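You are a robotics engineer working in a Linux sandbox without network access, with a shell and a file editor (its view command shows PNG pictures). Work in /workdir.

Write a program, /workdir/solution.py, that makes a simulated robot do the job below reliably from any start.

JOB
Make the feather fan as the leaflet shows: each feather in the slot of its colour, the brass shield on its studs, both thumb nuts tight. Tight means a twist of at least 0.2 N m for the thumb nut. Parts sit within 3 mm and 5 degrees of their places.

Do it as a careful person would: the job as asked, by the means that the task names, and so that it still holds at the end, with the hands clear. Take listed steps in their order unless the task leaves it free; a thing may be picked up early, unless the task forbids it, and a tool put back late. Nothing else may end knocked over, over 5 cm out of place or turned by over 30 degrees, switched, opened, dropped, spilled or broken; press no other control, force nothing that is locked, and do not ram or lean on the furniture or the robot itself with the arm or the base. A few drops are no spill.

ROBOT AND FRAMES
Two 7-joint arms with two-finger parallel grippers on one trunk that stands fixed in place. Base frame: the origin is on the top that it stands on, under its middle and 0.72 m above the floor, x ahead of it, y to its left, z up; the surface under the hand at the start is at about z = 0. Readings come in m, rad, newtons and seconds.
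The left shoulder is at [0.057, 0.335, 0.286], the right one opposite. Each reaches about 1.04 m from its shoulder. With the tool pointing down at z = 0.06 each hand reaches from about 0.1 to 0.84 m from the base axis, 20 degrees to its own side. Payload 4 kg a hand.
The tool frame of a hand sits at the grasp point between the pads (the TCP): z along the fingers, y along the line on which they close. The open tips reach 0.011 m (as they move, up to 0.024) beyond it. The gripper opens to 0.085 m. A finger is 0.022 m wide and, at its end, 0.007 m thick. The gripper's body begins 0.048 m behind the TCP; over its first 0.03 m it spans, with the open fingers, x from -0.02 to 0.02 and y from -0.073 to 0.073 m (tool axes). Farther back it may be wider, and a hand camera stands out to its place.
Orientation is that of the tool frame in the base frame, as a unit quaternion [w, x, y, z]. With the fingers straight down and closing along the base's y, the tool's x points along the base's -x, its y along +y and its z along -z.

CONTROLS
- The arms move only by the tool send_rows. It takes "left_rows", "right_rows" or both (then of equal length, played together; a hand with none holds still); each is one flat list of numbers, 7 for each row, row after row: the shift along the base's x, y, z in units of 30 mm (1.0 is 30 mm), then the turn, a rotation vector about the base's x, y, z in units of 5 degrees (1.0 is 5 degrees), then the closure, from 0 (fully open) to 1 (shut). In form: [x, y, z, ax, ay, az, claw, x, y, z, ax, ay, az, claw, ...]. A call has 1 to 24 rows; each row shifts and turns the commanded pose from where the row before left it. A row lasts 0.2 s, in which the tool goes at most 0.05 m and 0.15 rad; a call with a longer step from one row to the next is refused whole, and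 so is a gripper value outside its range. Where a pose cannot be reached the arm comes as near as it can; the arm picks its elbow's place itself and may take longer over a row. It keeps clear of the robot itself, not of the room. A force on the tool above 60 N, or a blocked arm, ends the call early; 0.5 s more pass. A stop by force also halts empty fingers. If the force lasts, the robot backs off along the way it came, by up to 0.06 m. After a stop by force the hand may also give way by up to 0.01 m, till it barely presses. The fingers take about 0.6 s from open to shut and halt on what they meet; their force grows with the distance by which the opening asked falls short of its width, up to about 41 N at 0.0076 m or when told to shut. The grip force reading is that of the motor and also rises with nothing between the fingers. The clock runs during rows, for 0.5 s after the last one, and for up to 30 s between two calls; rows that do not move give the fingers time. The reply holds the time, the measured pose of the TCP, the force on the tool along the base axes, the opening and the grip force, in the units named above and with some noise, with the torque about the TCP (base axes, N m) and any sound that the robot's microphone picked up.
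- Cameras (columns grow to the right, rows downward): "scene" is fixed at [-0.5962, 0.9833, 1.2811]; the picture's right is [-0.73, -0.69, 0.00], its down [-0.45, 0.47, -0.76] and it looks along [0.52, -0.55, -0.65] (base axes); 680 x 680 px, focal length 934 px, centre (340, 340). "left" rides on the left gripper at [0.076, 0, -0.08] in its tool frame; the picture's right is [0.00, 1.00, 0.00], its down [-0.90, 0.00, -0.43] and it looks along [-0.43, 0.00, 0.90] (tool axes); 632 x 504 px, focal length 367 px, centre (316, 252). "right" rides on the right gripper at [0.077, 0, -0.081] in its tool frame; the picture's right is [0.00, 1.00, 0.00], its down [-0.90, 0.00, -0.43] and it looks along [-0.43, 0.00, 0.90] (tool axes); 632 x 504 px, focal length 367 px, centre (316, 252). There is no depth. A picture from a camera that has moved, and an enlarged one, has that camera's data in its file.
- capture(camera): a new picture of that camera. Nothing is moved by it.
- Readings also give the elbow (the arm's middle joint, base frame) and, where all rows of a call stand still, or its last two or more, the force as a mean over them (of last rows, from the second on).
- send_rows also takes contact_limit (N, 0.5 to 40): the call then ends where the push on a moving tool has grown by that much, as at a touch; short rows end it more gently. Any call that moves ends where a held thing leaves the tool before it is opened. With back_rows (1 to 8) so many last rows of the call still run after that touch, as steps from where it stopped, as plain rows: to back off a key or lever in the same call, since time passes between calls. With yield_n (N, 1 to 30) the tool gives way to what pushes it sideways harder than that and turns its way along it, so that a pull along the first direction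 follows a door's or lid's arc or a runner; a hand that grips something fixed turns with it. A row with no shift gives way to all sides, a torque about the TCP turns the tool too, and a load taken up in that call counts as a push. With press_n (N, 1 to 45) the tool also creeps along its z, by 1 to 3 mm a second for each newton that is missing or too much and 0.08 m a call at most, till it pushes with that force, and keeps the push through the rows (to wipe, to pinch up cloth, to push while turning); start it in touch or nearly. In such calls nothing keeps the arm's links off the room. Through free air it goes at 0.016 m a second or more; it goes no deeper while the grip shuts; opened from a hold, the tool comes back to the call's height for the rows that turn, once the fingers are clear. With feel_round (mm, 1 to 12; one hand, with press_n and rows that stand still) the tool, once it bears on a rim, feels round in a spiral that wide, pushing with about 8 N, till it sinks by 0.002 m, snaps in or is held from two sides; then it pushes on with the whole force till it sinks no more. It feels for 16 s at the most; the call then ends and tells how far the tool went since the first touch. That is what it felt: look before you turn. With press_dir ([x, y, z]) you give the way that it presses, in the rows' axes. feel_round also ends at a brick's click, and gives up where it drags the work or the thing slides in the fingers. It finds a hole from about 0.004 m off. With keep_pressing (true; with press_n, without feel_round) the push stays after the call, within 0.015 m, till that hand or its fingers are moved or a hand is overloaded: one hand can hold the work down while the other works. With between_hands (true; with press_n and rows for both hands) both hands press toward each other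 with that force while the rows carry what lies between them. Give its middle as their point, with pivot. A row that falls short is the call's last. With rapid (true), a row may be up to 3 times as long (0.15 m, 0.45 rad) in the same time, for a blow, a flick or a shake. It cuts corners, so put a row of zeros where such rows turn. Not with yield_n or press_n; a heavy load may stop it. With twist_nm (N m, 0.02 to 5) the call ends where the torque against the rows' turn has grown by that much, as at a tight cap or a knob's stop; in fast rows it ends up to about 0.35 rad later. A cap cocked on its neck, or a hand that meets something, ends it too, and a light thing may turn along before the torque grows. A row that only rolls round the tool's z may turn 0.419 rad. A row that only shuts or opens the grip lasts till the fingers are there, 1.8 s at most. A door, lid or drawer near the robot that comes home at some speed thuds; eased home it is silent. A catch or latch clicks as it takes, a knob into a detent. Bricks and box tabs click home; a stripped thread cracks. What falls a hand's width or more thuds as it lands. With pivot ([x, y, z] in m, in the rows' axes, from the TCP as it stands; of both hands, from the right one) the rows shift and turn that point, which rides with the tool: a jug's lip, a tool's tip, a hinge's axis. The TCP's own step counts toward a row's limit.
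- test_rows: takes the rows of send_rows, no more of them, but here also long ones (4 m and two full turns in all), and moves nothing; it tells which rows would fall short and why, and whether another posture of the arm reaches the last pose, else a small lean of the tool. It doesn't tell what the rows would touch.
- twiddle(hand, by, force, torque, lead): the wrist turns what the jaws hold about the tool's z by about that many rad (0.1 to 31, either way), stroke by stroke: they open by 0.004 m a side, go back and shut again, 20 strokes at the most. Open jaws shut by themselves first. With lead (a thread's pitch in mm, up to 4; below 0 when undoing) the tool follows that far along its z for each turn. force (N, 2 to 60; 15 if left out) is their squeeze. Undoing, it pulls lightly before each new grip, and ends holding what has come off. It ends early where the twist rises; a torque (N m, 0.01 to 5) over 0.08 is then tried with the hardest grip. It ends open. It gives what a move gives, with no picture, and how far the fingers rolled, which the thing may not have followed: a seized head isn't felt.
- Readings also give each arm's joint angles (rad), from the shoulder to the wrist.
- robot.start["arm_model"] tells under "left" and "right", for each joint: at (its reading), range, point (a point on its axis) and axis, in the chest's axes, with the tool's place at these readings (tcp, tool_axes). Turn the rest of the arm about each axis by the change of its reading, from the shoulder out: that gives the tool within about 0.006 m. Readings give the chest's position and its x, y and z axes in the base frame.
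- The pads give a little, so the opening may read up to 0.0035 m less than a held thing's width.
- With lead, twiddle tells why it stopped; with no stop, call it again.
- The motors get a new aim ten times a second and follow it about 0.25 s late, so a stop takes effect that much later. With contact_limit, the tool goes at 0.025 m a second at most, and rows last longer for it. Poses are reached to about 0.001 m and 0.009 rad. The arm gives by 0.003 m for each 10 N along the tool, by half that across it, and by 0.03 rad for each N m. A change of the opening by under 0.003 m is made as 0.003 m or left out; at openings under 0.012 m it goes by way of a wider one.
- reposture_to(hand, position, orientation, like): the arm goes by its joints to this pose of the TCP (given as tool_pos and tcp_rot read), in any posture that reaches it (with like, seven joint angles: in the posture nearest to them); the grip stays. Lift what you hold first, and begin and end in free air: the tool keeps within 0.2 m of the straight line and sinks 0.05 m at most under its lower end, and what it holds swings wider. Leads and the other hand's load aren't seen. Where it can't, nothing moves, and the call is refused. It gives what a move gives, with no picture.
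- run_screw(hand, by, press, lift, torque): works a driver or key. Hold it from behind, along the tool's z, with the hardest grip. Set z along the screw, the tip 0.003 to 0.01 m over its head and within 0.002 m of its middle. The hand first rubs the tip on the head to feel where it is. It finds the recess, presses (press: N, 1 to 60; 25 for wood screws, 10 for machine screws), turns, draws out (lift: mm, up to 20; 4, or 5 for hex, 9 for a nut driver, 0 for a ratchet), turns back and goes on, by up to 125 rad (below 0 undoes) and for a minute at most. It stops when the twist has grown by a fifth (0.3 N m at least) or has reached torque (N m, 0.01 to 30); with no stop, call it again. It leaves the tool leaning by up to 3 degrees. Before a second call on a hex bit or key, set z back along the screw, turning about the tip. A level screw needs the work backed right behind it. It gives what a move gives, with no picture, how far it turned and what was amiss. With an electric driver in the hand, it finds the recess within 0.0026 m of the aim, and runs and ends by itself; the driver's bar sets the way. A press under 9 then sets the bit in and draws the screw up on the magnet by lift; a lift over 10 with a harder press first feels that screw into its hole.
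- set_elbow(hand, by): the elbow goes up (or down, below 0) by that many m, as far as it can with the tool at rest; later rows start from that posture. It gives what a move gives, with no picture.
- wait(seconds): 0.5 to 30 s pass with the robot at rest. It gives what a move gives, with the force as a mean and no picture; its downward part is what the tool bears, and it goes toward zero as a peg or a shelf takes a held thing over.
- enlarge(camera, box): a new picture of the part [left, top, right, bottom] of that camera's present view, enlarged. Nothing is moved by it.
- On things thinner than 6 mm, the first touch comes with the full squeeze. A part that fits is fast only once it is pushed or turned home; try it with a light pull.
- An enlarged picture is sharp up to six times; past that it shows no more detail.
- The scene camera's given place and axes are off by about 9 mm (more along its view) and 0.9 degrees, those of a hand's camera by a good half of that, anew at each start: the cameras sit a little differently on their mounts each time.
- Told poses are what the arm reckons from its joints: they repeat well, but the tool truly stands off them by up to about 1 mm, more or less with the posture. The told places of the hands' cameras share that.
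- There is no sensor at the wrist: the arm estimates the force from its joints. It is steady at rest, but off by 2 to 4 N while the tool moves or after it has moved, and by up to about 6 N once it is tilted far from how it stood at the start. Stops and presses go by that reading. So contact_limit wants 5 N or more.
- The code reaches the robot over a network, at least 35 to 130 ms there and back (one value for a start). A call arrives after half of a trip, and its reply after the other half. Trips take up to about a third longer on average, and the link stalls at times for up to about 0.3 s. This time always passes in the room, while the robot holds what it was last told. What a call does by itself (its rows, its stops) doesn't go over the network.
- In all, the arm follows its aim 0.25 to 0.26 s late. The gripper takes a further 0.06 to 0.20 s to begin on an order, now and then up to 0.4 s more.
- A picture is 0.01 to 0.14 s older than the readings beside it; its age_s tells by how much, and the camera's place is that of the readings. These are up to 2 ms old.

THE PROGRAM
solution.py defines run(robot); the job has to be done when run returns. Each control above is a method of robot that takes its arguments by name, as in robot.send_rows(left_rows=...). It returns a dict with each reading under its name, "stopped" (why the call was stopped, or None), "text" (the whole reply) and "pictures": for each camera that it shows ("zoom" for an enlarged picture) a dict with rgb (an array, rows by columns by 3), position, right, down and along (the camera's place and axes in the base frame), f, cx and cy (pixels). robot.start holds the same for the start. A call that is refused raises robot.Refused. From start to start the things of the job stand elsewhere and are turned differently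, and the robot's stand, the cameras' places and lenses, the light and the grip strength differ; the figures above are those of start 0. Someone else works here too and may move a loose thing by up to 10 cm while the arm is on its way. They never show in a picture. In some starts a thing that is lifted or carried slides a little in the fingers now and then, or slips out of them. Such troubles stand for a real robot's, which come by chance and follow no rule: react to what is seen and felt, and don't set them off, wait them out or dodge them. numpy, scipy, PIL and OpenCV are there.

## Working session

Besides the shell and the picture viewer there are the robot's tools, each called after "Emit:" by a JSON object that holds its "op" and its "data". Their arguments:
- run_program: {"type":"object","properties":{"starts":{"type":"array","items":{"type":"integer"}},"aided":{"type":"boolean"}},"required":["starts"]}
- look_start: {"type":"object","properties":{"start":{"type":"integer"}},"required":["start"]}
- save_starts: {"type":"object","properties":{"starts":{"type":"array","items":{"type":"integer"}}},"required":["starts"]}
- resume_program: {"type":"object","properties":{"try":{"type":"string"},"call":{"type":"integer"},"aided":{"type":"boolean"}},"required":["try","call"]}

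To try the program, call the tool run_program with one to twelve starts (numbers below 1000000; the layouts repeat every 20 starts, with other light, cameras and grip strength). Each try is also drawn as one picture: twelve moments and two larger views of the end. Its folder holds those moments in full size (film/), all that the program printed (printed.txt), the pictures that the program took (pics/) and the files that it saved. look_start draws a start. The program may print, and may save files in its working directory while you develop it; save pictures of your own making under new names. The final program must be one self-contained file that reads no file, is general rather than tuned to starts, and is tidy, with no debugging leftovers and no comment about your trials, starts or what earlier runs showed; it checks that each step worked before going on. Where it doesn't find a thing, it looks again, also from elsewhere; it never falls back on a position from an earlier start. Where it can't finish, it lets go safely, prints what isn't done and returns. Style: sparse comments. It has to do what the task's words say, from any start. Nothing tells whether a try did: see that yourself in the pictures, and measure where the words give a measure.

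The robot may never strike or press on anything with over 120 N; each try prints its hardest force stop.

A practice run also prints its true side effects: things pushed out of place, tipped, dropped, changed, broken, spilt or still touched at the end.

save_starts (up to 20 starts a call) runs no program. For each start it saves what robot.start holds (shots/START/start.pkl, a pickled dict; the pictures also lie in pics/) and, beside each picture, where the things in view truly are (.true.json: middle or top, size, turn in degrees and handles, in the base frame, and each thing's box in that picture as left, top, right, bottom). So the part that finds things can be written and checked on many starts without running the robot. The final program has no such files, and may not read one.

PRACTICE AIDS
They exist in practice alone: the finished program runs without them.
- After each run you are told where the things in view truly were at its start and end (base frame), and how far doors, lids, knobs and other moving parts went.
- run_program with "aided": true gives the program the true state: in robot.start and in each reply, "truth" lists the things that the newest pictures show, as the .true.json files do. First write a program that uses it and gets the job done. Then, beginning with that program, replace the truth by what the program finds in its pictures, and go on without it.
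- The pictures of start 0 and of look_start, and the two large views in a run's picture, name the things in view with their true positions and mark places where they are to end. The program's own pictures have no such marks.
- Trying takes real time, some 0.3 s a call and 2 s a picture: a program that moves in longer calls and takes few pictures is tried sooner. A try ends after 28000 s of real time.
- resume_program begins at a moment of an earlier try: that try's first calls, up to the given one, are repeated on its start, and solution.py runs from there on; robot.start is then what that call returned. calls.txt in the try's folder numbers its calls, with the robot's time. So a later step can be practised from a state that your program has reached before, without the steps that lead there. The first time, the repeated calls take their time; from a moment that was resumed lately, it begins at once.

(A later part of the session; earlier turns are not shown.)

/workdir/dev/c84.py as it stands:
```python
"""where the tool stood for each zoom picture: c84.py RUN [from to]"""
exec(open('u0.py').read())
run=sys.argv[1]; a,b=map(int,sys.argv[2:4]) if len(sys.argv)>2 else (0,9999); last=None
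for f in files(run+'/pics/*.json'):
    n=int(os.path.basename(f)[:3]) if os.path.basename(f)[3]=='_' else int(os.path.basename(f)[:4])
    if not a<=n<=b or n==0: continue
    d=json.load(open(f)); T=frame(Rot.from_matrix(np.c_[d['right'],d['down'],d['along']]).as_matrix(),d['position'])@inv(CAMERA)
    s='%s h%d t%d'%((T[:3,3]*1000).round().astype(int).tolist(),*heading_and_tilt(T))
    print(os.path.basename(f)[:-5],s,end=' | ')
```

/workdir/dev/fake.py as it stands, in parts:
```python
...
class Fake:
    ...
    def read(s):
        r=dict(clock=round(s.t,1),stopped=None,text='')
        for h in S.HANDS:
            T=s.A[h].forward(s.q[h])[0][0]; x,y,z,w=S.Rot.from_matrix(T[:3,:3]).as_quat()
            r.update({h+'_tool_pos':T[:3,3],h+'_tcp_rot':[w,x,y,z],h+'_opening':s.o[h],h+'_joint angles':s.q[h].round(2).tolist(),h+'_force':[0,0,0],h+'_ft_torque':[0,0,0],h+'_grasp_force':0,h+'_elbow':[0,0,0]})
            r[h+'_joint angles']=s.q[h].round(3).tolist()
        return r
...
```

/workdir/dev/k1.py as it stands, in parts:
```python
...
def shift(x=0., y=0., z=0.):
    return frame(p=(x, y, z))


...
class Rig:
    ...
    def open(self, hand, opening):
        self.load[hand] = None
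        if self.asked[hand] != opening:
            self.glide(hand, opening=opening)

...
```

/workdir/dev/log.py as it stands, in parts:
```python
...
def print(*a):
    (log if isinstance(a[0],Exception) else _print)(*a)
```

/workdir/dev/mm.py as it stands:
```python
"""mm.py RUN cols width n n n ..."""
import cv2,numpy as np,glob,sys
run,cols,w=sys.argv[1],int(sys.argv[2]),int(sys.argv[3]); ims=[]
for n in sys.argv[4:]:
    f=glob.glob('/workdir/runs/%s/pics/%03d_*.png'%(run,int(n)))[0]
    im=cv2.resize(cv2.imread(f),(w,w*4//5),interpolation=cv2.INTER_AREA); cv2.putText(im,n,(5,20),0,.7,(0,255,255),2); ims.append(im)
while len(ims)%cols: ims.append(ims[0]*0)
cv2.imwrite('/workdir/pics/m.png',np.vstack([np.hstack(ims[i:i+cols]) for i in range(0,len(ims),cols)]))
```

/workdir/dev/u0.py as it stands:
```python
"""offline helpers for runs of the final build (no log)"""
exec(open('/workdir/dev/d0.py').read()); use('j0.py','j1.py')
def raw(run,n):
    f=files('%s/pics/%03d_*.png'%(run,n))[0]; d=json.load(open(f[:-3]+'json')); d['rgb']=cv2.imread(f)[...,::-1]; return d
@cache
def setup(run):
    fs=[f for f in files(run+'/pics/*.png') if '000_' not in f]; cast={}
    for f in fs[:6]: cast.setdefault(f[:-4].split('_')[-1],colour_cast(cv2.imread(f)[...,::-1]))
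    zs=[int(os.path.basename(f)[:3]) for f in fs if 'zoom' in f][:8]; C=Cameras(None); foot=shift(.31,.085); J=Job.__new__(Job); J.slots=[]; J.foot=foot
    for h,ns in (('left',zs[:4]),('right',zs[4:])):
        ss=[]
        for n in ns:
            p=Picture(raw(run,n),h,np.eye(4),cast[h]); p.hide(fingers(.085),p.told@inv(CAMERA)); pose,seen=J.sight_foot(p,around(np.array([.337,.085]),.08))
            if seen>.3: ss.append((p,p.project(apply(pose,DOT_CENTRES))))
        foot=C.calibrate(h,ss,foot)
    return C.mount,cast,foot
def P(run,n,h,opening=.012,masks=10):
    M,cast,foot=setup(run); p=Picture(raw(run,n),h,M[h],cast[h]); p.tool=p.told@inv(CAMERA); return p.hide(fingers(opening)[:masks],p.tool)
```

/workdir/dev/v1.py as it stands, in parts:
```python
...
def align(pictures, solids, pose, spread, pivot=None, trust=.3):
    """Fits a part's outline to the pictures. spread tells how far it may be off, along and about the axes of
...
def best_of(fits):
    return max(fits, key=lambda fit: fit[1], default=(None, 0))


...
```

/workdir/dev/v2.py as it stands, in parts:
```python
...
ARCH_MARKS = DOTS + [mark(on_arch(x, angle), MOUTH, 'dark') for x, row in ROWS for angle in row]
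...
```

View /workdir/pics/ends032.png

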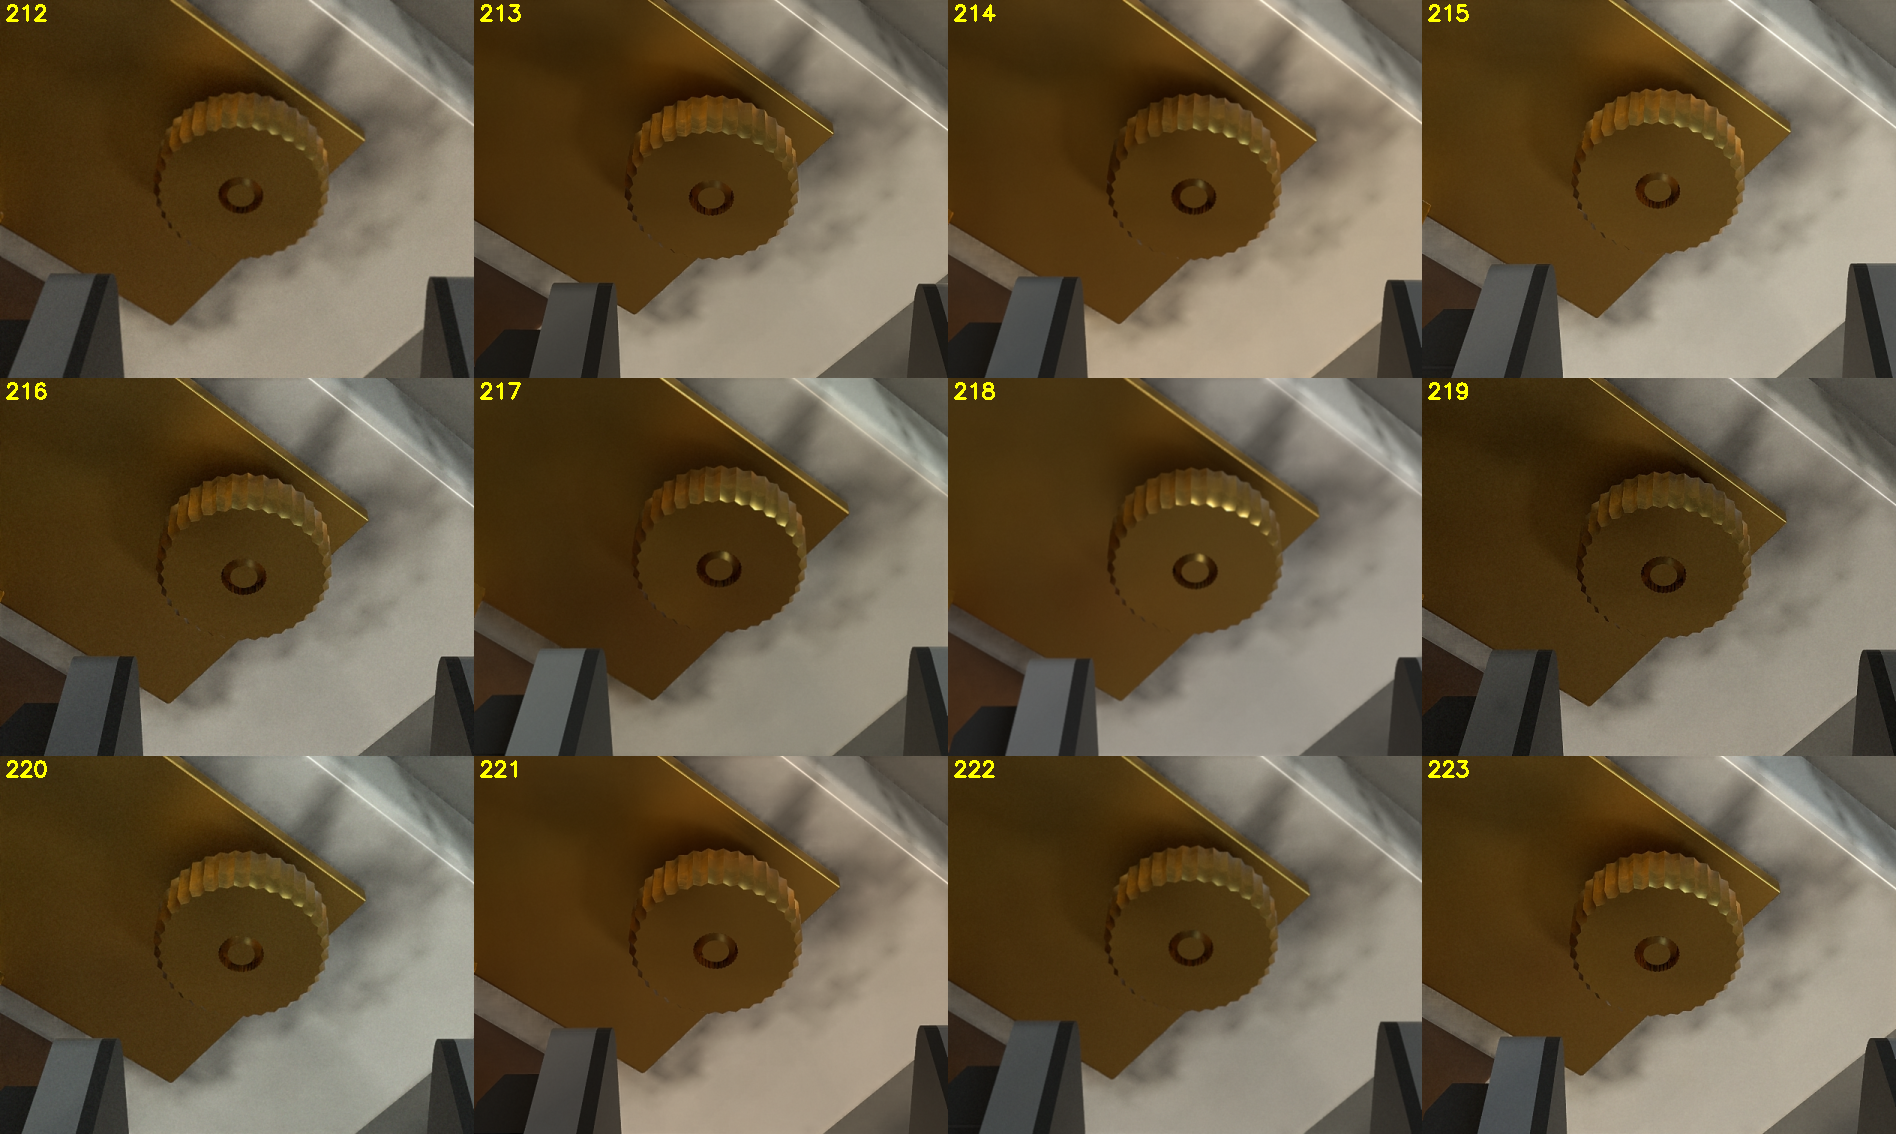

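```bash
cd /workdir/dev && sed -n 286,480p j1.py
```

```text
            tool = lambda u: seat @ shift(*offset + u * Z) @ inv(load.pose)
            rig.glide(hand, tool(TANG + .006), step=.012)
            self.sight_tang(hand, colour, gripped)
            if socket.colour and hand_gap(feather_path(seat, inv(load.pose))[1:], .012, self.world(), BOARD).min() < -.0035:
                raise Mishap(f'the {colour} feather has turned too far in the fingers')
            seat = self.sight_socket(hand, colour, socket)
            rig.glide(hand, tool(TANG + .003))
            entered = rig.glide(hand, tool(TANG - .007), step=.0012, contact_limit=10)
            if entered:
                rig.glide(hand, tool(-.003), step=.003, contact_limit=9)
                if height() > .002:
                    self.rock(hand, seat)
                    rig.move(hand, -(height() + .003) * seat[:3, 2], step=.003, contact_limit=15)
                if height() < .003:
                    return seat
            # A tip that touches early lies farther along the camera's line of sight than it seemed.
            first_miss = first_miss or TANG - .001 - height()
            rig.move(hand, (TANG + .005 - height()) * seat[:3, 2])
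            if entered:
                gripped = self.sight_tang(hand, colour, gripped, (-.001, -.006))
        raise Mishap(f'the {colour} feather does not go in')

    def rock(self, hand, seat):
        """Frees a jammed tang by leaning to and fro about the slot's mouth under a light push."""
        tool, mouth = self.rig.pose(hand), shift(*seat[:3, 3])
        leans = [mouth @ turn(tool[:3, 1], angle) @ inv(mouth) @ tool for angle in (3.5, -3.5, 2, 0)]
        self.rig.glide(hand, *leans, step=.0007, press_n=9, press_dir=(-seat[:3, 2]).tolist())

    def sight_tang(self, hand, colour, gripped, slides=(.002, .007)):
        """Finds how the feather sits between the fingers; it may have slid and turned since it sat as gripped."""
        tool, look = self.rig.pose(hand), TANG_FACES + 2 * [COLLAR[colour]]
        picture = self.cameras.take(hand, apply(self.held(hand), -.003 * Z), .075, masks=2)
        fit = lambda pose, spread=(1.2, 1, 1.2, 1.5, 2.5, 1.5): align([picture], look, pose, spread, tool @ PADS)
        slips = [fit(tool @ PADS @ turn(Y, lean) @ inv(PADS) @ gripped @ shift(z=-slide), (2, 1, 2, 2, 4, 2))
                 for lean, slide in product((-7, 0, 7, 14), slides) if lean >= 0 or slide < 0]
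        (steady, seen), (slipped, better) = fit(tool @ gripped), fit(best_of(slips)[0])
        self.rig.load[hand].pose = inv(tool) @ (slipped if better > seen + .13 else steady)
        return self.rig.load[hand].pose

    def sight_socket(self, hand, colour, socket):
        picture = self.look(hand, socket.pose[:3, 3], .11)
        picture.hide(FEATHERS[colour].look, self.held(hand))
        if socket.colour:
            fit = lambda foot: align([picture], ARCH_MARKS, foot, (1, 1, .6, 0, 0, 0))
            foot, seen = best_of([fit(self.foot), fit(align([picture], DOTS, self.foot, (3, 3, 1, 0, 0, 0))[0])])
            if seen < .22:
                across_view = np.r_[ring(.003), ring(.006, n=12)] @ picture.pose[:3, :3].T
                foot, seen = best_of([(foot, seen)] + [fit(shift(*way) @ self.foot) for way in across_view])
            seat = foot @ inv(self.foot) @ socket.pose
        else:
            seat, seen = align([picture], HOLE_MARKS, find_hole([picture], socket.pose), (.6, .6, .5, 0, 0, 0))
        if seen < .15:
            raise Mishap('the slot is not where it was')
        return seat

    def recover(self, colour):
        """Finds a feather that is in none of the known places and brings it nearer to its slot, if it can."""
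        tried, far = [], self.far()
        for pictures, area in self.searches():
            fit = lambda T: align(pictures, FEATHERS[colour].look, T, (3, 3, 3, 3, 3, 12), T @ shift(z=.03))
            empty = [s for s in self.holes + self.slots if not s.holds]
            for score, T in find_standing(pictures, area, colour) if len(self.holes) < len(self.slots) else ():
                if score > .6 and all(norm(T[:3, 3] - hole.pose[:3, 3]) > .03 for hole in self.holes):
                    empty.append(Socket(frame(self.holes[0].pose[:3, :3], T[:3, 3])))
            leads = [fit(T) for score, T in find_in_sockets(pictures, empty, colour) if score > .4]
            near = lambda T: T[0, 3] < far - .02
            on_table = lambda T: share(pictures, apply(T, vane_edge(colour, .008)), 'table') > .25
            for hidden, within, likely in (([], area, near), ([], np.c_[(far - .03, far + .15), area[:, 1]], on_table),
                                           (FOOT_BULK, np.minimum(area, (far - .1, np.inf)), near)):
                found = find_feather([picture.hide(hidden, self.foot) for picture in pictures], within, colour)
                fits = [fit(T) for score, T in found if score > .5 and likely(T)]
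                leads += sorted(fits, key=lambda fit: -fit[1])[:2]
            for pose, seen in sorted(leads, key=lambda fit: -fit[1]):
                middle = apply(pose, .05 * Z)
                if seen > .15 and all(norm(middle - other) > .03 for other in tried):
                    tried.append(middle)
                    if (pose := self.examine(colour, pose, empty)) is not None:
                        self.open_lanes(apply(pose, .015 * Z))
                        return self.adopt(colour, pose, empty) or self.redraw(colour, pose) or self.pick_up(colour, pose)
        raise Mishap(f'a {colour} feather is not to be found')

    def open_lanes(self, collar):
        """For a feather that lies beyond the parts: takes the ramp away where the bare table is seen."""
        if collar[0] > self.far() - .05 and (pictures := self.look_over(collar, .08)):
            ground = np.array([np.linspace((self.far(), y, 0), (self.far() + .13, y, 0), 10) for y in self.lanes])
            self.lanes = self.lanes[(share(pictures, ground, 'table') < .45) & (np.abs(self.lanes - collar[1]) > .025)]

    def close_views(self, point, size):
        places = [(point, *view, .32) for view in ((0, -22), (-60, 5), (60, 5), (0, 10), (-120, 0), (120, 0))]
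        return list(islice(self.views(HANDS[int(point[1] < 0)], places, size), 3))

    def examine(self, colour, pose, sockets):
        """The feather's pose from close by, or None if what was seen is no such feather."""
        middle = apply(pose, .05 * Z)
        pictures = self.close_views(middle, .3)
        if len(pictures) < 2:
            return None
        found = find_feather(pictures, around(middle, .1), colour)[:4] + find_in_sockets(pictures, sockets, colour)
        starts = [T @ turn(Z, roll) for T in [pose] + [T for _, T in found] for roll in range(0, 180, 30)]
        pose, seen = pin_down(pictures, feather_probes(colour), FEATHERS[colour].look, starts, (3, 3, 3, 3, 3, 6))
        # Marble and paper can pass for a white feather.
        sure = seen + rate(pictures, feather_probes(colour), [pose])[0] / 4 > (.6 if colour == 'white' else .43)
        return pose @ turn(Z, 180 * (pose[0, 0] < 0)) if sure else None

    def adopt(self, colour, pose, sockets):
        """Takes note of a feather that stands well in a socket where it may be."""
        for socket in sockets:
            off = inv(socket.feather_pose()) @ pose
            if socket.colour in (None, colour) and off.diagonal().min() > .97 and norm(off[:3, 3]) < .006:
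                if off[2, 3] < (.0007 if socket.colour else .003):
                    socket.holds = colour
                    self.holes += [socket] * (socket not in self.holes + self.slots)
                    return True
        return False

    def open_sockets(self, colour):
        sockets = self.holes + [s for s in [self.bound_for] if s and s.colour == colour]
        return [socket for socket in sockets if not socket.holds]

    def redraw(self, colour, pose):
        """Takes a feather that stands askew like one that stands in a socket."""
        if pose[2, 2] < .5:
            return False
        stray = Socket(pose, colour, holds=colour)
        planner, filled = Planner(self.rig, self.fixed(), self.parked), {s: s.holds for s in self.standing() + [stray]}
        ways = [(*planner.best_grasp(stray, target, filled), target) for target in self.open_sockets(colour)]
        _, way, target = min(ways, key=lambda way: way[0] - bool(way[2].colour), default=(0, None, None))
        if way:
            self.slots.append(stray)
            try:
                self.transfer(stray, target, way[0], feather_grasp(*way[1]))
            finally:
                self.slots.pop()
        return bool(way)

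    def pinches(self, pose, sockets, world, floor):
        """Ways to take a lying feather, with their merits; only one held by the middle of its collar can go in a socket."""
        for along, width, tilts in PINCHES:
            ways = []
            for tilt, heading, hand in product(tilts, range(0, 360, 15), HANDS):
                grasp = shift(z=along) @ low_grasp(heading, tilt)
                grade = (pose @ grasp)[2, 2] < -.3 and self.grade(hand, approach(pose @ grasp), width + .006, world, floor)
                if grade > .1:
                    ways.append((.3 * grade, hand, grasp, width, None, np.eye(4)))
                    for socket, flip in product(sockets if tilt <= 45 and not along else (), (np.eye(4), turn(Z, 180))):
                        both = min(grade, self.grade(hand, feather_path(socket.pose, flip @ grasp), RELEASE_OPENING, world))
                        if both > .1:
                            ways.append((both + .3 * grade - .2 * bool(socket.colour), hand, grasp, width, socket, flip))
                        if both == grade:
                            break
            yield from ways
            if any(way[0] > .18 for way in ways):
                return

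    def pick_up(self, colour, pose):
        """Takes a lying feather to an empty socket or, if no grasp serves for both, to a better place to lie."""
        rig, world = self.rig, self.world()
        floor = BOARD if apply(pose, .015 * Z)[2] > BOARD + .002 else 0
        ways = list(self.pinches(pose, self.open_sockets(colour) if abs(pose[2, 1]) < .4 else [], world, floor))
        if not ways:
            return self.push(pose, world, floor)
        _, hand, grasp, width, socket, flip = max(ways, key=lambda way: way[0] + .05 * rig.random.random())
        self.go(hand, approach(pose @ grasp), GRASP_OPENING)
        picture = self.look(hand, apply(pose, .02 * Z), .12)
        pose, _ = align([picture], FEATHERS[colour].look, pose, (1.5, 1.5, 1.5, 1, 1, 2), pose @ shift(z=.03))
        off, near, home = approach(pose @ grasp)
        rig.glide(hand, near, step=.01, opening=width + .0075)
        if not rig.reach_for(hand, home):
            rig.move(hand, .001 * Z)
        rig.seize(hand, FEATHERS[colour]._replace(width=width), pose @ inv(flip), flip @ grasp)
        rig.move(hand, .07 * Z)
        if socket:
            self.deliver(hand, colour, socket, flip @ grasp)
        else:
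            rig.load[hand].shelved = True
            self.let_go()
        return True

    def push(self, pose, world, floor):
        """Slides a feather's collar into the open with the shut fingertips, if they can come down behind it."""
        rig, stem, ways = self.rig, placed(pose, STEM), []
        room = lambda part, move: ball_gap([part[:, :3] + move + .01 * Z], part[:, 3], world)[0]
        futile = [way for place, way in self.pushes if norm(place - pose[:3, 3]) < .006]
        for heading, length, aside in product(range(0, 360, 15), (.02, .035, .05, .07), (-.007, 0, .007)):
            plough = shift(*apply(pose, .015 * Z)) @ turn(Z, heading) @ shift(y=aside)
            move = length * plough[:3, 0]
            gain = min(.022, room(stem[:4], move)) - room(stem[:4], 0)
            if gain > .003 and min(room(stem, t * move) for t in (.25, .5, .75, 1)) > min(0, room(stem, 0)) - .002:
                x, y, _, radius = placed(inv(plough), stem).T
                start = plough @ shift((x - radius)[np.abs(y) < .011 + radius].min() - .009, 0, -.001)
                # A push toward the tang is the steadier one: the vane trails behind.
                merit = gain - .1 * length - .3 * abs(aside) - .004 * pose[:3, 2] @ unit(move) + .004 * rig.random.random()
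                merit -= .03 * sum(way @ unit(move) > .7 for way in futile)
                ways.append((merit, start, move + .003 * unit(move)))
        leans = [np.eye(4)] + [turn(axis, angle) for axis in (X, Y) for angle in (-22, 22)]
```

```bash
cd /workdir/dev && python c84.py 032_start222 0 720 | head -c 9000; echo; head -5 ../runs/032_start222/calls.txt | cut -c1-200
```

```text
005_right [348, -420, 259] h-179 t21 | 008_right [348, -120, 259] h-179 t21 | 010_right [242, -271, 265] h-106 t0 | 016_left [348, 120, 259] h179 t22 | 018_left [348, 420, 259] h179 t22 | 021_left [241, 270, 265] h-90 t0 | 023_zoom [374, 84, 244] h179 t21 | 026_zoom [267, 84, 241] h0 t12 | 030_zoom [324, 116, 241] h-169 t0 | 034_zoom [324, 52, 240] h119 t0 | 039_zoom [362, 84, 244] h-179 t22 | 041_zoom [255, 84, 241] h0 t12 | 044_zoom [312, 116, 240] h-156 t0 | 048_zoom [312, 53, 241] h-94 t0 | 053_zoom [283, 444, 136] h-74 t42 | 068_zoom [345, 11, 179] h-5 t10 | 070_zoom [354, 16, 117] h-10 t11 | 071_zoom [354, 16, 118] h-10 t11 | 078_zoom [345, 10, 180] h-7 t10 | 083_zoom [424, 371, 146] h-163 t29 | 091_zoom [404, 18, 185] h154 t32 | 093_zoom [377, 36, 130] h155 t30 | 094_zoom [376, 36, 130] h155 t30 | 101_zoom [402, 19, 183] h153 t32 | 103_zoom [422, 310, 147] h-164 t29 | 110_zoom [404, 69, 197] h-179 t28 | 112_zoom [376, 72, 137] h-176 t28 | 113_zoom [376, 72, 138] h-176 t28 | 119_zoom [376, 72, 139] h-176 t28 | 120_zoom [376, 72, 139] h-176 t28 | 126_zoom [403, 69, 197] h-179 t28 | 129_zoom [344, 275, 147] h-164 t29 | 135_zoom [404, 122, 193] h-152 t32 | 137_zoom [376, 109, 137] h-150 t33 | 138_zoom [377, 109, 137] h-150 t33 | 145_zoom [403, 123, 194] h-152 t32 | 148_zoom [391, 471, 136] h-103 t41 | 155_zoom [375, 206, 148] h-100 t65 | 157_zoom [363, 154, 117] h-100 t66 | 158_zoom [363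, 155, 117] h-100 t66 | 165_zoom [374, 205, 147] h-100 t65 | 168_zoom [342, 339, 147] h-163 t29 | 175_zoom [404, 215, 145] h-126 t54 | 177_zoom [377, 174, 104] h-125 t56 | 178_zoom [377, 174, 105] h-125 t56 | 184_zoom [403, 214, 144] h-126 t54 | 189_zoom [391, -211, 136] h-104 t41 | 197_zoom [314, 319, 136] h-104 t41 | 199_zoom [303, 283, 87] h-102 t42 | 200_zoom [303, 283, 87] h-102 t42 | 205_zoom [304, 283, 87] h-102 t41 | 206_zoom [304, 283, 86] h-102 t41 | 213_zoom [314, 318, 137] h-104 t42 | 218_zoom [265, 228, 143] h45 t34 | 226_zoom [295, 152, 183] h-13 t24 | 228_zoom [317, 145, 126] h-12 t24 | 229_zoom [317, 145, 126] h-12 t24 | 235_zoom [295, 152, 183] h-11 t24 | 241_zoom [344, -222, 146] h-164 t29 | 248_zoom [424, 368, 146] h-164 t30 | 250_zoom [398, 363, 91] h-161 t29 | 251_zoom [398, 363, 91] h-161 t29 | 260_zoom [423, 368, 142] h-164 t29 | 265_zoom [341, 344, 151] h15 t25 | 272_zoom [292, 127, 196] h-19 t25 | 274_zoom [312, 118, 136] h-19 t27 | 275_zoom [312, 118, 136] h-19 t27 | 281_zoom [291, 127, 197] h-20 t25 | 288_zoom [263, -263, 142] h-44 t34 | 295_zoom [294, 17, 183] h12 t24 | 297_zoom [316, 26, 125] h12 t24 | 298_zoom [316, 26, 125] h12 t24 | 304_zoom [294, 17, 182] h12 t24 | 310_zoom [423, -340, 147] h166 t29 | 316_zoom [425, -277, 147] h165 t29 | 318_zoom [397, -272, 92] h164 t29 | 319_zoom [398, -272, 92] h164 t29 | 325_zoom [425, -276, 147] h165 t29 | 331_zoom [341, -277, 150] h15 t24 | 338_zoom [291, 73, 200] h14 t24 | 340_zoom [316, 79, 144] h30 t24 | 341_zoom [316, 79, 144] h30 t24 | 357_zoom [329, 84, 259] h-179 t22 | 360_right [348, -421, 259] h179 t22 | 362_right [349, -120, 259] h-179 t22 | 364_right [242, -270, 266] h89 t0 | 369_left [346, 119, 289] h-179 t21 | 371_left [348, 419, 259] h179 t22 | 373_left [242, 270, 265] h108 t0 | 376_right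 [298, -230, 259] h179 t21 | 378_right [298, -69, 259] h-179 t22 | 381_right [191, -150, 265] h-91 t0 | 383_zoom [282, -155, 234] h179 t22 | 385_zoom [222, -85, 219] h-59 t4 | 387_zoom [222, -226, 219] h57 t4 | 393_zoom [250, -157, 125] h0 t48 | 402_zoom [357, 336, 135] h179 t45 | 404_zoom [317, 336, 88] h179 t44 | 405_zoom [317, 336, 88] h179 t44 | 410_zoom [318, 337, 87] h179 t45 | 411_zoom [318, 336, 86] h179 t45 | 417_zoom [357, 337, 133] h-179 t44 | 421_zoom [329, -360, 147] h165 t30 | 427_zoom [410, -268, 147] h165 t29 | 429_zoom [382, -262, 90] h163 t29 | 430_zoom [382, -262, 90] h163 t29 | 437_zoom [409, -268, 146] h164 t29 | 441_zoom [321, -245, 147] h-14 t29 | 448_zoom [277, 54, 193] h12 t29 | 450_zoom [304, 62, 136] h9 t29 | 451_zoom [304, 62, 136] h9 t29 | 457_zoom [275, 55, 191] h11 t29 | 462_zoom [310, 390, 136] h-105 t41 | 468_zoom [310, 328, 136] h-104 t41 | 470_zoom [298, 293, 88] h-103 t41 | 471_zoom [298, 293, 88] h-103 t41 | 477_zoom [309, 327, 136] h-105 t41 | 481_zoom [252, 263, 147] h14 t29 | 487_zoom [278, 83, 197] h13 t29 | 490_zoom [304, 90, 139] h14 t30 | 491_zoom [304, 90, 139] h14 t30 | 497_zoom [277, 82, 197] h14 t29 | 503_zoom [207, -220, 139] h-31 t8 | 505_zoom [190, -277, 79] h-31 t8 | 514_left [267, 97, 122] h-29 t7 | 517_left [264, 97, 85] h-30 t8 | 523_left [267, 96, 114] h-26 t7 | 529_zoom [232, 226, 130] h26 t7 | 531_zoom [209, 278, 68] h29 t7 | 537_zoom [250, 24, 110] h39 t7 | 543_zoom [251, 23, 110] h38 t7 | 545_zoom [251, 23, 110] h38 t7 | 566_zoom [250, 24, 110] h39 t7 | 587_zoom [251, 23, 110] h38 t8 | 608_zoom [251, 23, 110] h39 t8 | 629_zoom [251, 24, 110] h38 t7 | 650_zoom [251, 24, 110] h37 t7 | 654_zoom [229, 291, 129] h75 t7 | 656_zoom [211, 347, 68] h70 t7 | 662_zoom [252, 160, 110] h37 t7 | 667_zoom [254, 160, 110] h39 t7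 | 669_zoom [254, 160, 109] h39 t7 | 690_zoom [253, 161, 110] h40 t7 | 711_zoom [254, 161, 109] h40 t7 | 
1 10.5 s reposture_to
2 13.8 s reposture_to
3 14.6 s send_rows
4 14.6 s capture
5 18.0 s reposture_to
```

```bash
cd /workdir/dev && python mm.py 032_start222 4 470 331 338 340 341 357 383 385 393 && ls ../runs/032_start222/pics | grep png | sed -n 72,92p | tr '\n' ' '; sed -n 305,345p ../runs/032_start222/calls.txt | tr '\n' '|'
```

```text
288_zoom.png 295_zoom.png 297_zoom.png 298_zoom.png 304_zoom.png 310_zoom.png 316_zoom.png 318_zoom.png 319_zoom.png 325_zoom.png 331_zoom.png 338_zoom.png 340_zoom.png 341_zoom.png 357_zoom.png 360_right.png 362_right.png 364_right.png 369_left.png 371_left.png 373_left.png 305 620.9 s reposture_to|306 623.0 s reposture_to|307 627.5 s send_rows|308 628.7 s send_rows|309 631.7 s send_rows|310 637.6 s reposture_to|311 641.6 s reposture_to|312 649.0 s reposture_to|313 651.9 s reposture_to|314 653.2 s send_rows|315 653.3 s enlarge|316 655.9 s reposture_to|317 659.7 s reposture_to|318 659.8 s capture|319 663.1 s reposture_to|320 663.2 s capture|321 667.0 s reposture_to|322 667.0 s capture|323 677.5 s reposture_to|324 687.3 s reposture_to|325 688.5 s send_rows|326 688.6 s capture|327 692.2 s reposture_to|328 692.3 s capture|329 697.8 s reposture_to|330 697.8 s capture|331 708.9 s reposture_to|332 718.5 s reposture_to|333 718.6 s capture|334 721.1 s reposture_to|335 721.2 s capture|336 723.7 s reposture_to|337 723.8 s capture|338 730.5 s reposture_to|339 730.5 s enlarge|340 736.4 s reposture_to|341 736.5 s enlarge|342 746.9 s reposture_to|343 747.0 s enlarge|344 762.0 s reposture_to|345 763.4 s send_rows|
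```

View /workdir/pics/m.png

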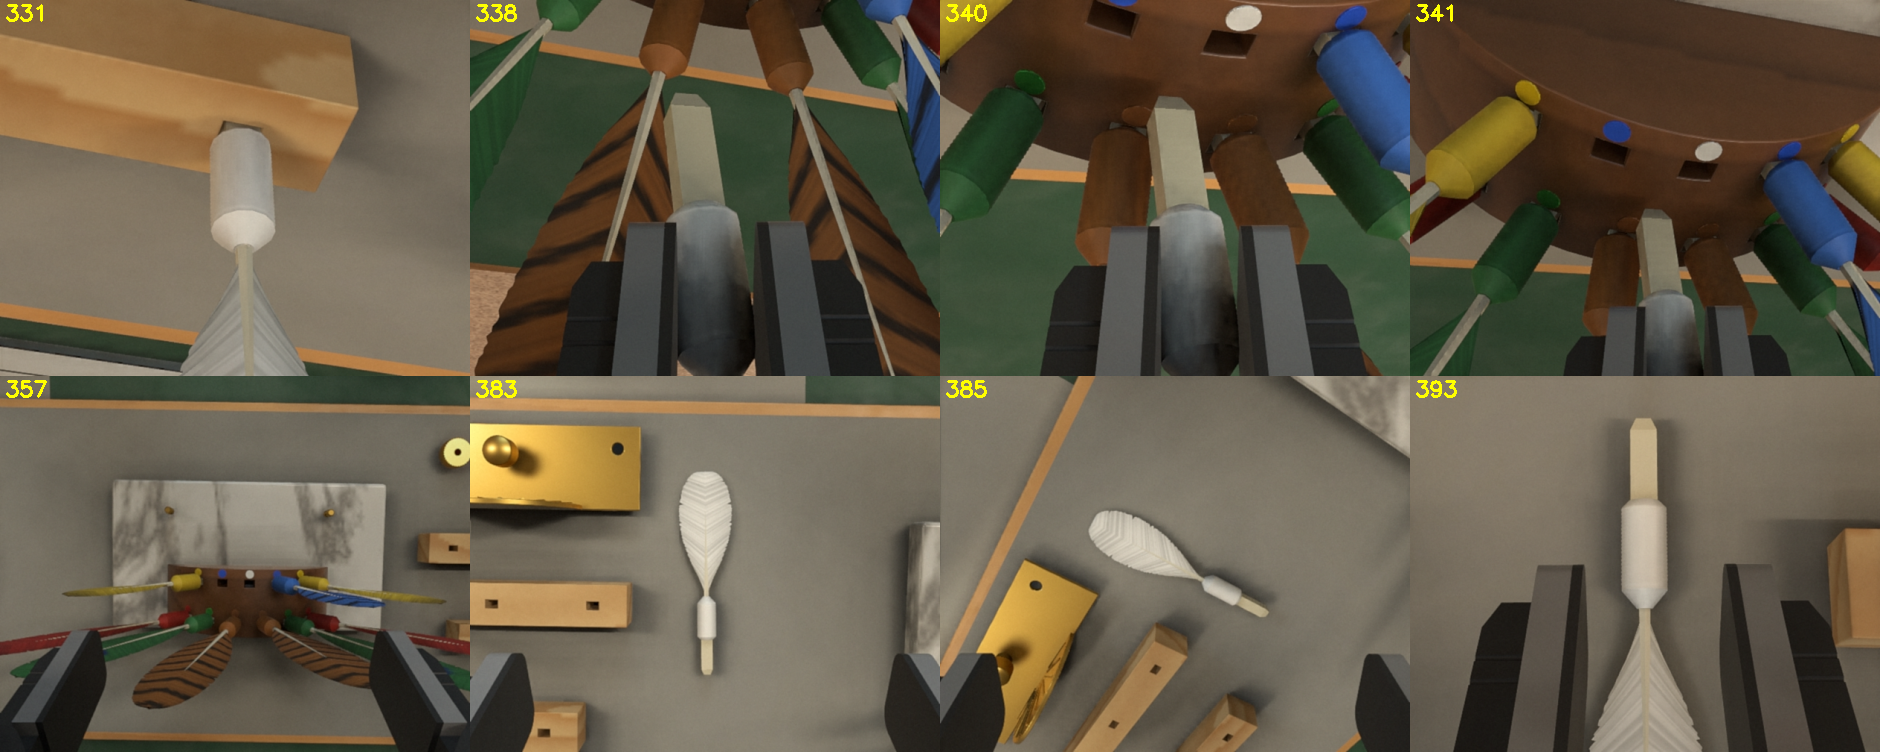

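```bash
cd /workdir/dev && sed -n 290,316p ../runs/032_start222/calls.txt | tr '\n' '|'; echo; sed -n '/^class Rig/,$p' k1.py
```

```text
290 588.2 s reposture_to|291 588.3 s enlarge|292 590.9 s send_rows|293 592.1 s send_rows|294 593.7 s send_rows|295 596.6 s send_rows|296 601.8 s reposture_to|297 603.2 s reposture_to|298 603.3 s enlarge|299 605.5 s send_rows|300 605.6 s enlarge|301 606.0 s enlarge|302 609.8 s send_rows|303 614.7 s reposture_to|304 618.1 s reposture_to|305 620.9 s reposture_to|306 623.0 s reposture_to|307 627.5 s send_rows|308 628.7 s send_rows|309 631.7 s send_rows|310 637.6 s reposture_to|311 641.6 s reposture_to|312 649.0 s reposture_to|313 651.9 s reposture_to|314 653.2 s send_rows|315 653.3 s enlarge|316 655.9 s reposture_to|
class Rig:
    """Both arms, with what they hold."""

    def __init__(self, robot):
        self.robot, self.state = robot, robot.start
        self.arms = {h: Arm(robot.start, h) for h in HANDS}
        self.asked = {h: self.opening(h) for h in HANDS}
        self.load = dict.fromkeys(HANDS)
        self.aim, self.setbacks = None, []
        self.random = np.random.default_rng(0)

    def joints(self, hand):
        return np.array(self.state[hand + '_joint angles'])

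    def pose(self, hand):
        w, x, y, z = self.state[hand + '_tcp_rot']
        return frame(Rot.from_quat([x, y, z, w]).as_matrix(), self.state[hand + '_tool_pos'])

    def opening(self, hand):
        return self.state[hand + '_opening']

    def body(self, hand, q):
        T, links = self.arms[hand].links(q)
        return np.vstack([balls(links[0], LINK_RADII), [[*links[0, 5], .065]], placed(T[0], HAND_BALLS)])

    def link_gap(self, links, world):
        """links: for each posture, one or more sets of the balls that make up the arm."""
        links = links[..., 8:, :].reshape(len(links), -1, 3)
        radii = np.resize(LINK_RADII[8:], links.shape[1])
        room = np.minimum(links - [-.35, -.9, 0], [.9, .9, 1.4] - links).min(2) - radii
        return np.minimum(ball_gap(links, radii, world), room.min(1)) - .01

    def postures(self, hand, path, world):
        """Postures at the first pose of a path, for each a grade (1 if it follows the path with ease) and where its
        links pass. A path that has gone wrong more than once grades lower, so that another one gets its turn."""
        arm, none = self.arms[hand], (np.zeros((0, 7)), np.zeros(0), None)
        spans = [norm(apply(T, [0, 0, -.31]) - arm.point[1]) for T in path]
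        if min(spans) < .245 or max(spans) > .73:
            return none
        q, good = arm.inverse(path[0], np.vstack([arm.seeds, self.joints(hand)]))
        q = (q + np.pi) % (2 * np.pi) - np.pi
        q = first = q[good & (arm.ease(q) > .1)]
        if not len(q):
            return none
        grade, links = np.ones(len(q)), []
        for T in path:
            q, good = arm.inverse(T, q, 8)
            grade = np.min([grade, good, arm.ease(q), arm.agility(q)], 0)
            links.append(arm.links(q)[1])
        links = np.stack(links, 1)
        grade = np.minimum(grade, self.link_gap(links, world) / .015)
        failures = sum(h == hand and norm((T - path[0]) * [1, 1, 1, 8]) < .16 for h, T in self.setbacks)
        return first[grade > 0], grade[grade > 0] * .6 ** max(0, failures - 1), links[grade > 0]

    def route(self, hand, goal, world):
        """Postures that lead to the goal on straight lines of the joints."""
        arm, start, load = self.arms[hand], self.joints(hand), self.load[hand]
        near = np.vstack([world, self.body(hand, start)[:6]])

        def gaps(q):
            T, links = arm.links(q)
            gap = np.minimum(hand_gap(T, self.opening(hand), near, BOARD), self.link_gap(links, world))
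            if load:
                held = apply(load.pose, load.shape[:, :3]) @ T[:, :3, :3].transpose(0, 2, 1) + T[:, None, :3, 3]
                gap = np.min([gap, ball_gap(held, load.shape[:, 3], near), held[..., 2].min(1) - BOARD], 0)
            return gap, T[:, :3, 3]

        end_gaps, ends = gaps([start, goal])

        def free(q):
            gap, p = gaps(q)
            need = (end_gaps - .003 + .1 * norm(p[:, None] - ends, axis=2)).min(1)
            return gap > np.minimum(need, load.part.berth if load else .022), p

        def passable(a, b, stray):
            for n in (7, int(np.abs(b - a) @ [.7, .7, .5, .5, .35, .35, .1] / .02) + 3):
                ok, p = free(np.linspace(a, b, n))
                line = np.linspace(p[0], p[-1], n)
                if not ok.all() or norm(p - line, axis=1).max() > stray or p[:, 2].min() < line[:, 2].min() - .04:
                    return False
            return True

        if passable(start, goal, .05 if load else .15):
            return [goal]
        for spread, stray in ((.1, .04), (.25, .05), (.5, .08), (.9, .15)):
            t = np.clip(self.random.uniform(-.1, 1.1, (200, 1)), 0, 1)
            via = start + t * (goal - start) + self.random.normal(0, spread, (200, 7)) * self.random.random((200, 1))
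            T = arm.forward(via)[0]
            T[:, :3, 3] = ends[0] + t * (ends[1] - ends[0]) + self.random.normal(0, stray / 2, (200, 3))
            T[:, 2, 3] += self.random.uniform(0, .2, 200)
            via = arm.inverse(T, via, 5)[0]
            nodes = np.vstack([start, goal, via[(arm.ease(via) > .1) & (arm.agility(via) > .4) & free(via)[0]]])
            p = arm.forward(nodes)[0][:, :3, 3]
            cost = np.abs(nodes[:, None] - nodes).max(2) + 4 * norm(p[:, None] - p, axis=2) + .3
            tested = set()
            for _ in range(150):
                before = shortest_path(cost, indices=0, return_predecessors=True)[1]
                if before[1] < 0:
                    break
                way = [1]
                while way[0]:
                    way.insert(0, before[way[0]])
                for edge in zip(way, way[1:]):
                    if edge not in tested and not passable(*nodes[list(edge)], stray if load else .15):
                        cost[edge] = cost[edge[::-1]] = 0
                        break
                    tested.add(edge)
                else:
                    return nodes[way[1:]]
        return None

    def take_up(self, hand, goals, world):
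        """Brings the arm into the first of the postures to which it finds a way."""
        world = np.vstack([world, self.body(OTHER[hand], self.joints(OTHER[hand]))])
        routes = (self.route(hand, goal, world) for goal in goals)
        return any(route is not None and all(self.reposture(hand, via) for via in route) for route in routes)

    def travel(self, hand, path, world, then=None):
        """Brings the tool to the first pose of a path, in a posture that suits it and the path that comes next."""
        beside = np.vstack([world, self.body(OTHER[hand], self.joints(OTHER[hand]))])
        self.aim = hand, path[0]
        q, grade, _ = self.postures(hand, path, beside)
        if len(q):
            merit = 3 * grade + 2 * self.arms[hand].forward(q)[1][:, 3, 2] - .1 * np.abs(q[:, [0, 2]]).sum(1)
            merit -= (.6 if self.load[hand] else .25) * np.abs(q - self.joints(hand)).max(1)
            later, grade, _ = self.postures(hand, then, beside) if then else ((), (), ())
            if len(later):
                merit += (3 * grade - .6 * np.abs(q[:, None] - later).max(2)).max(1)
            q = q[np.argsort(-merit)[:5]]
        if not self.take_up(hand, q, world):
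            raise NoWay(f'the {hand} arm finds no way to {np.round(path[0][:3, 3], 2)}')

    def reposture(self, hand, q, splits=2):
        T = self.arms[hand].forward(q)[0][0]
        x, y, z, w = Rot.from_matrix(T[:3, :3]).as_quat().tolist()
        try:
            self.take_in(self.robot.reposture_to(hand=hand, position=T[:3, 3].tolist(), orientation=[w, x, y, z],
                                                 like=q.tolist()))
        except self.robot.Refused:
            return splits > 0 and all(self.reposture(hand, via, splits - 1) for via in ((self.joints(hand) + q) / 2, q))
        if self.state['stopped']:
            raise Mishap(f'the {hand} arm was stopped on its way')
        return norm(self.pose(hand)[:3, 3] - T[:3, 3]) < .01

    def take_in(self, reply):
        self.state = reply
        for hand, load in self.load.items():
            if load and abs(self.opening(hand) - load.width) > .0018:
                load.width = self.opening(hand)
                raise Mishap(f'the {load.part.name} slipped in the {hand} hand')

    def send(self, hand, rows, **options):
        claw = np.clip(1 - self.asked[hand] / .085, 0, 1)
        for i in range(0, len(rows), 24):
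            flat = [float(v) for row in rows[i:i + 24] for v in (*row, claw)]
            self.take_in(self.robot.send_rows(**{hand + '_rows': flat}, **options))
            if self.state['stopped']:
                return False
        return True

    def glide(self, hand, *poses, step=.015, opening=None, **options):
        """Sets the opening, then goes on straight lines through the poses; False if the move was stopped."""
        rows, here = [], self.pose(hand)
        if opening is not None:
            self.asked[hand], rows = opening, [np.zeros(6)]
        for T in poses:
            move, spin = T[:3, 3] - here[:3, 3], Rot.from_matrix(T[:3, :3] @ here[:3, :3].T).as_rotvec()
            n = int(max(norm(move) / step, norm(spin) / .145)) + 1
            rows += [np.r_[move / .03, spin / np.radians(5)] / n] * n
            here = T
        return self.send(hand, rows, **options)

    def reach_for(self, hand, goal):
        """Creeps toward the goal; False if it touches first. The force reading wavers, so a touch has to be felt twice."""
        return any(self.glide(hand, goal, step=.0015, contact_limit=limit) for limit in (6, 7))

    def open(self, hand, opening):
        self.load[hand] = None
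        if self.asked[hand] != opening:
            self.glide(hand, opening=opening)

    def seize(self, hand, part, pose, grasp):
        if norm((pose @ grasp - self.pose(hand))[:3, 3]) > .005:
            raise Mishap(f'the {hand} hand does not get to the {part.name}')
        self.glide(hand, opening=0)
        if abs(self.opening(hand) - part.width) > .002:
            raise Mishap(f'the {hand} hand missed the {part.name}')
        self.load[hand] = Load(part, inv(self.pose(hand)) @ pose, self.opening(hand))

    def move(self, hand, by, step=.008, **options):
        return self.glide(hand, shift(*by) @ self.pose(hand), step=step, **options)
```

```bash
cd /workdir/dev && cat > c95.py <<'E'
"""foot pose in slot pictures: c95.py RUN hand:n ..."""
exec(open('u0.py').read())
run=sys.argv[1]; M,cast,foot=setup(run); print('foot',foot[:3,3].round(4))
for a in sys.argv[2:]:
    h,n=a.split(':'); h={'l':'left','r':'right'}[h]; p=P(run,int(n),h)
    fit=lambda f: align([p],ARCH_MARKS,f,(1,1,.6,0,0,0))
    T,s=best_of(fit(shift(x,y)@foot) for x in np.arange(-.012,.005,.004) for y in np.arange(-.004,.013,.004))
    print(a,((T-foot)[:3,3]*1000).round(1),round(s,2))
E
python c95.py 032_start222 l:229 l:275 r:298 r:304 r:340 r:341; python mm.py 032_start222 4 470 272 274 275 281 295 297 298 304; sed -n 228,290p ../runs/032_start222/calls.txt | tr '\n' '|'
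```

```text
foot [0.311 0.084 0.   ]
l:229 [-13.3   8.1  -0.4] 0.1
l:275 [-13.2  -3.4  -0.9] 0.1
r:298 [-12.3  -3.9  -0.1] 0.08
r:304 [-11.7  11.9   0. ] 0.09
r:340 [-11.8   3.5  -0.2] 0.09
r:341 [ 4.4 12.5  0.2] 0.08
228 472.9 s reposture_to|229 473.0 s enlarge|230 475.7 s send_rows|231 476.9 s send_rows|232 478.4 s send_rows|233 480.0 s send_rows|234 482.4 s reposture_to|235 483.4 s reposture_to|236 483.5 s enlarge|237 485.7 s send_rows|238 485.8 s enlarge|239 486.4 s enlarge|240 487.3 s send_rows|241 489.7 s send_rows|242 491.5 s send_rows|243 493.0 s send_rows|244 496.2 s send_rows|245 496.3 s enlarge|246 498.2 s reposture_to|247 505.3 s reposture_to|248 511.8 s reposture_to|249 516.5 s reposture_to|250 517.4 s reposture_to|251 517.6 s enlarge|252 520.1 s send_rows|253 521.1 s send_rows|254 522.7 s send_rows|255 524.2 s send_rows|256 526.6 s reposture_to|257 526.6 s enlarge|258 528.8 s send_rows|259 528.9 s enlarge|260 529.3 s enlarge|261 530.3 s send_rows|262 532.7 s send_rows|263 534.4 s send_rows|264 535.9 s send_rows|265 539.1 s send_rows|266 539.2 s enlarge|267 543.7 s reposture_to|268 549.5 s reposture_to|269 553.0 s reposture_to|270 555.6 s reposture_to|271 555.7 s enlarge|272 558.1 s send_rows|273 559.3 s send_rows|274 560.9 s send_rows|275 562.5 s send_rows|276 563.6 s reposture_to|277 563.7 s enlarge|278 565.9 s send_rows|279 565.9 s enlarge|280 566.4 s enlarge|281 567.2 s send_rows|282 569.4 s send_rows|283 571.2 s send_rows|284 572.2 s send_rows|285 575.4 s send_rows|286 575.5 s enlarge|287 578.4 s reposture_to|288 581.8 s reposture_to|289 586.8 s reposture_to|290 588.2 s reposture_to|
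```

```bash
cd /workdir/dev && python c95.py 032_start222 r:229 r:275 l:298 l:304 l:340 l:341 l:158 l:178
```

```text
foot [0.311 0.084 0.   ]
r:229 [ 0.8 -0.5 -0.8] 0.35
r:275 [ 0.6 -0.8 -0.8] 0.3
l:298 [-0.5 -0.1  0.5] 0.29
l:304 [-0.7 -0.1 -0.1] 0.29
l:340 [-10.   10.1   0.5] 0.22
l:341 [-9.5 10.3  0.1] 0.25
l:158 [-0.7  0.3  0.5] 0.34
l:178 [-3.5 -1.   0.1] 0.23
```

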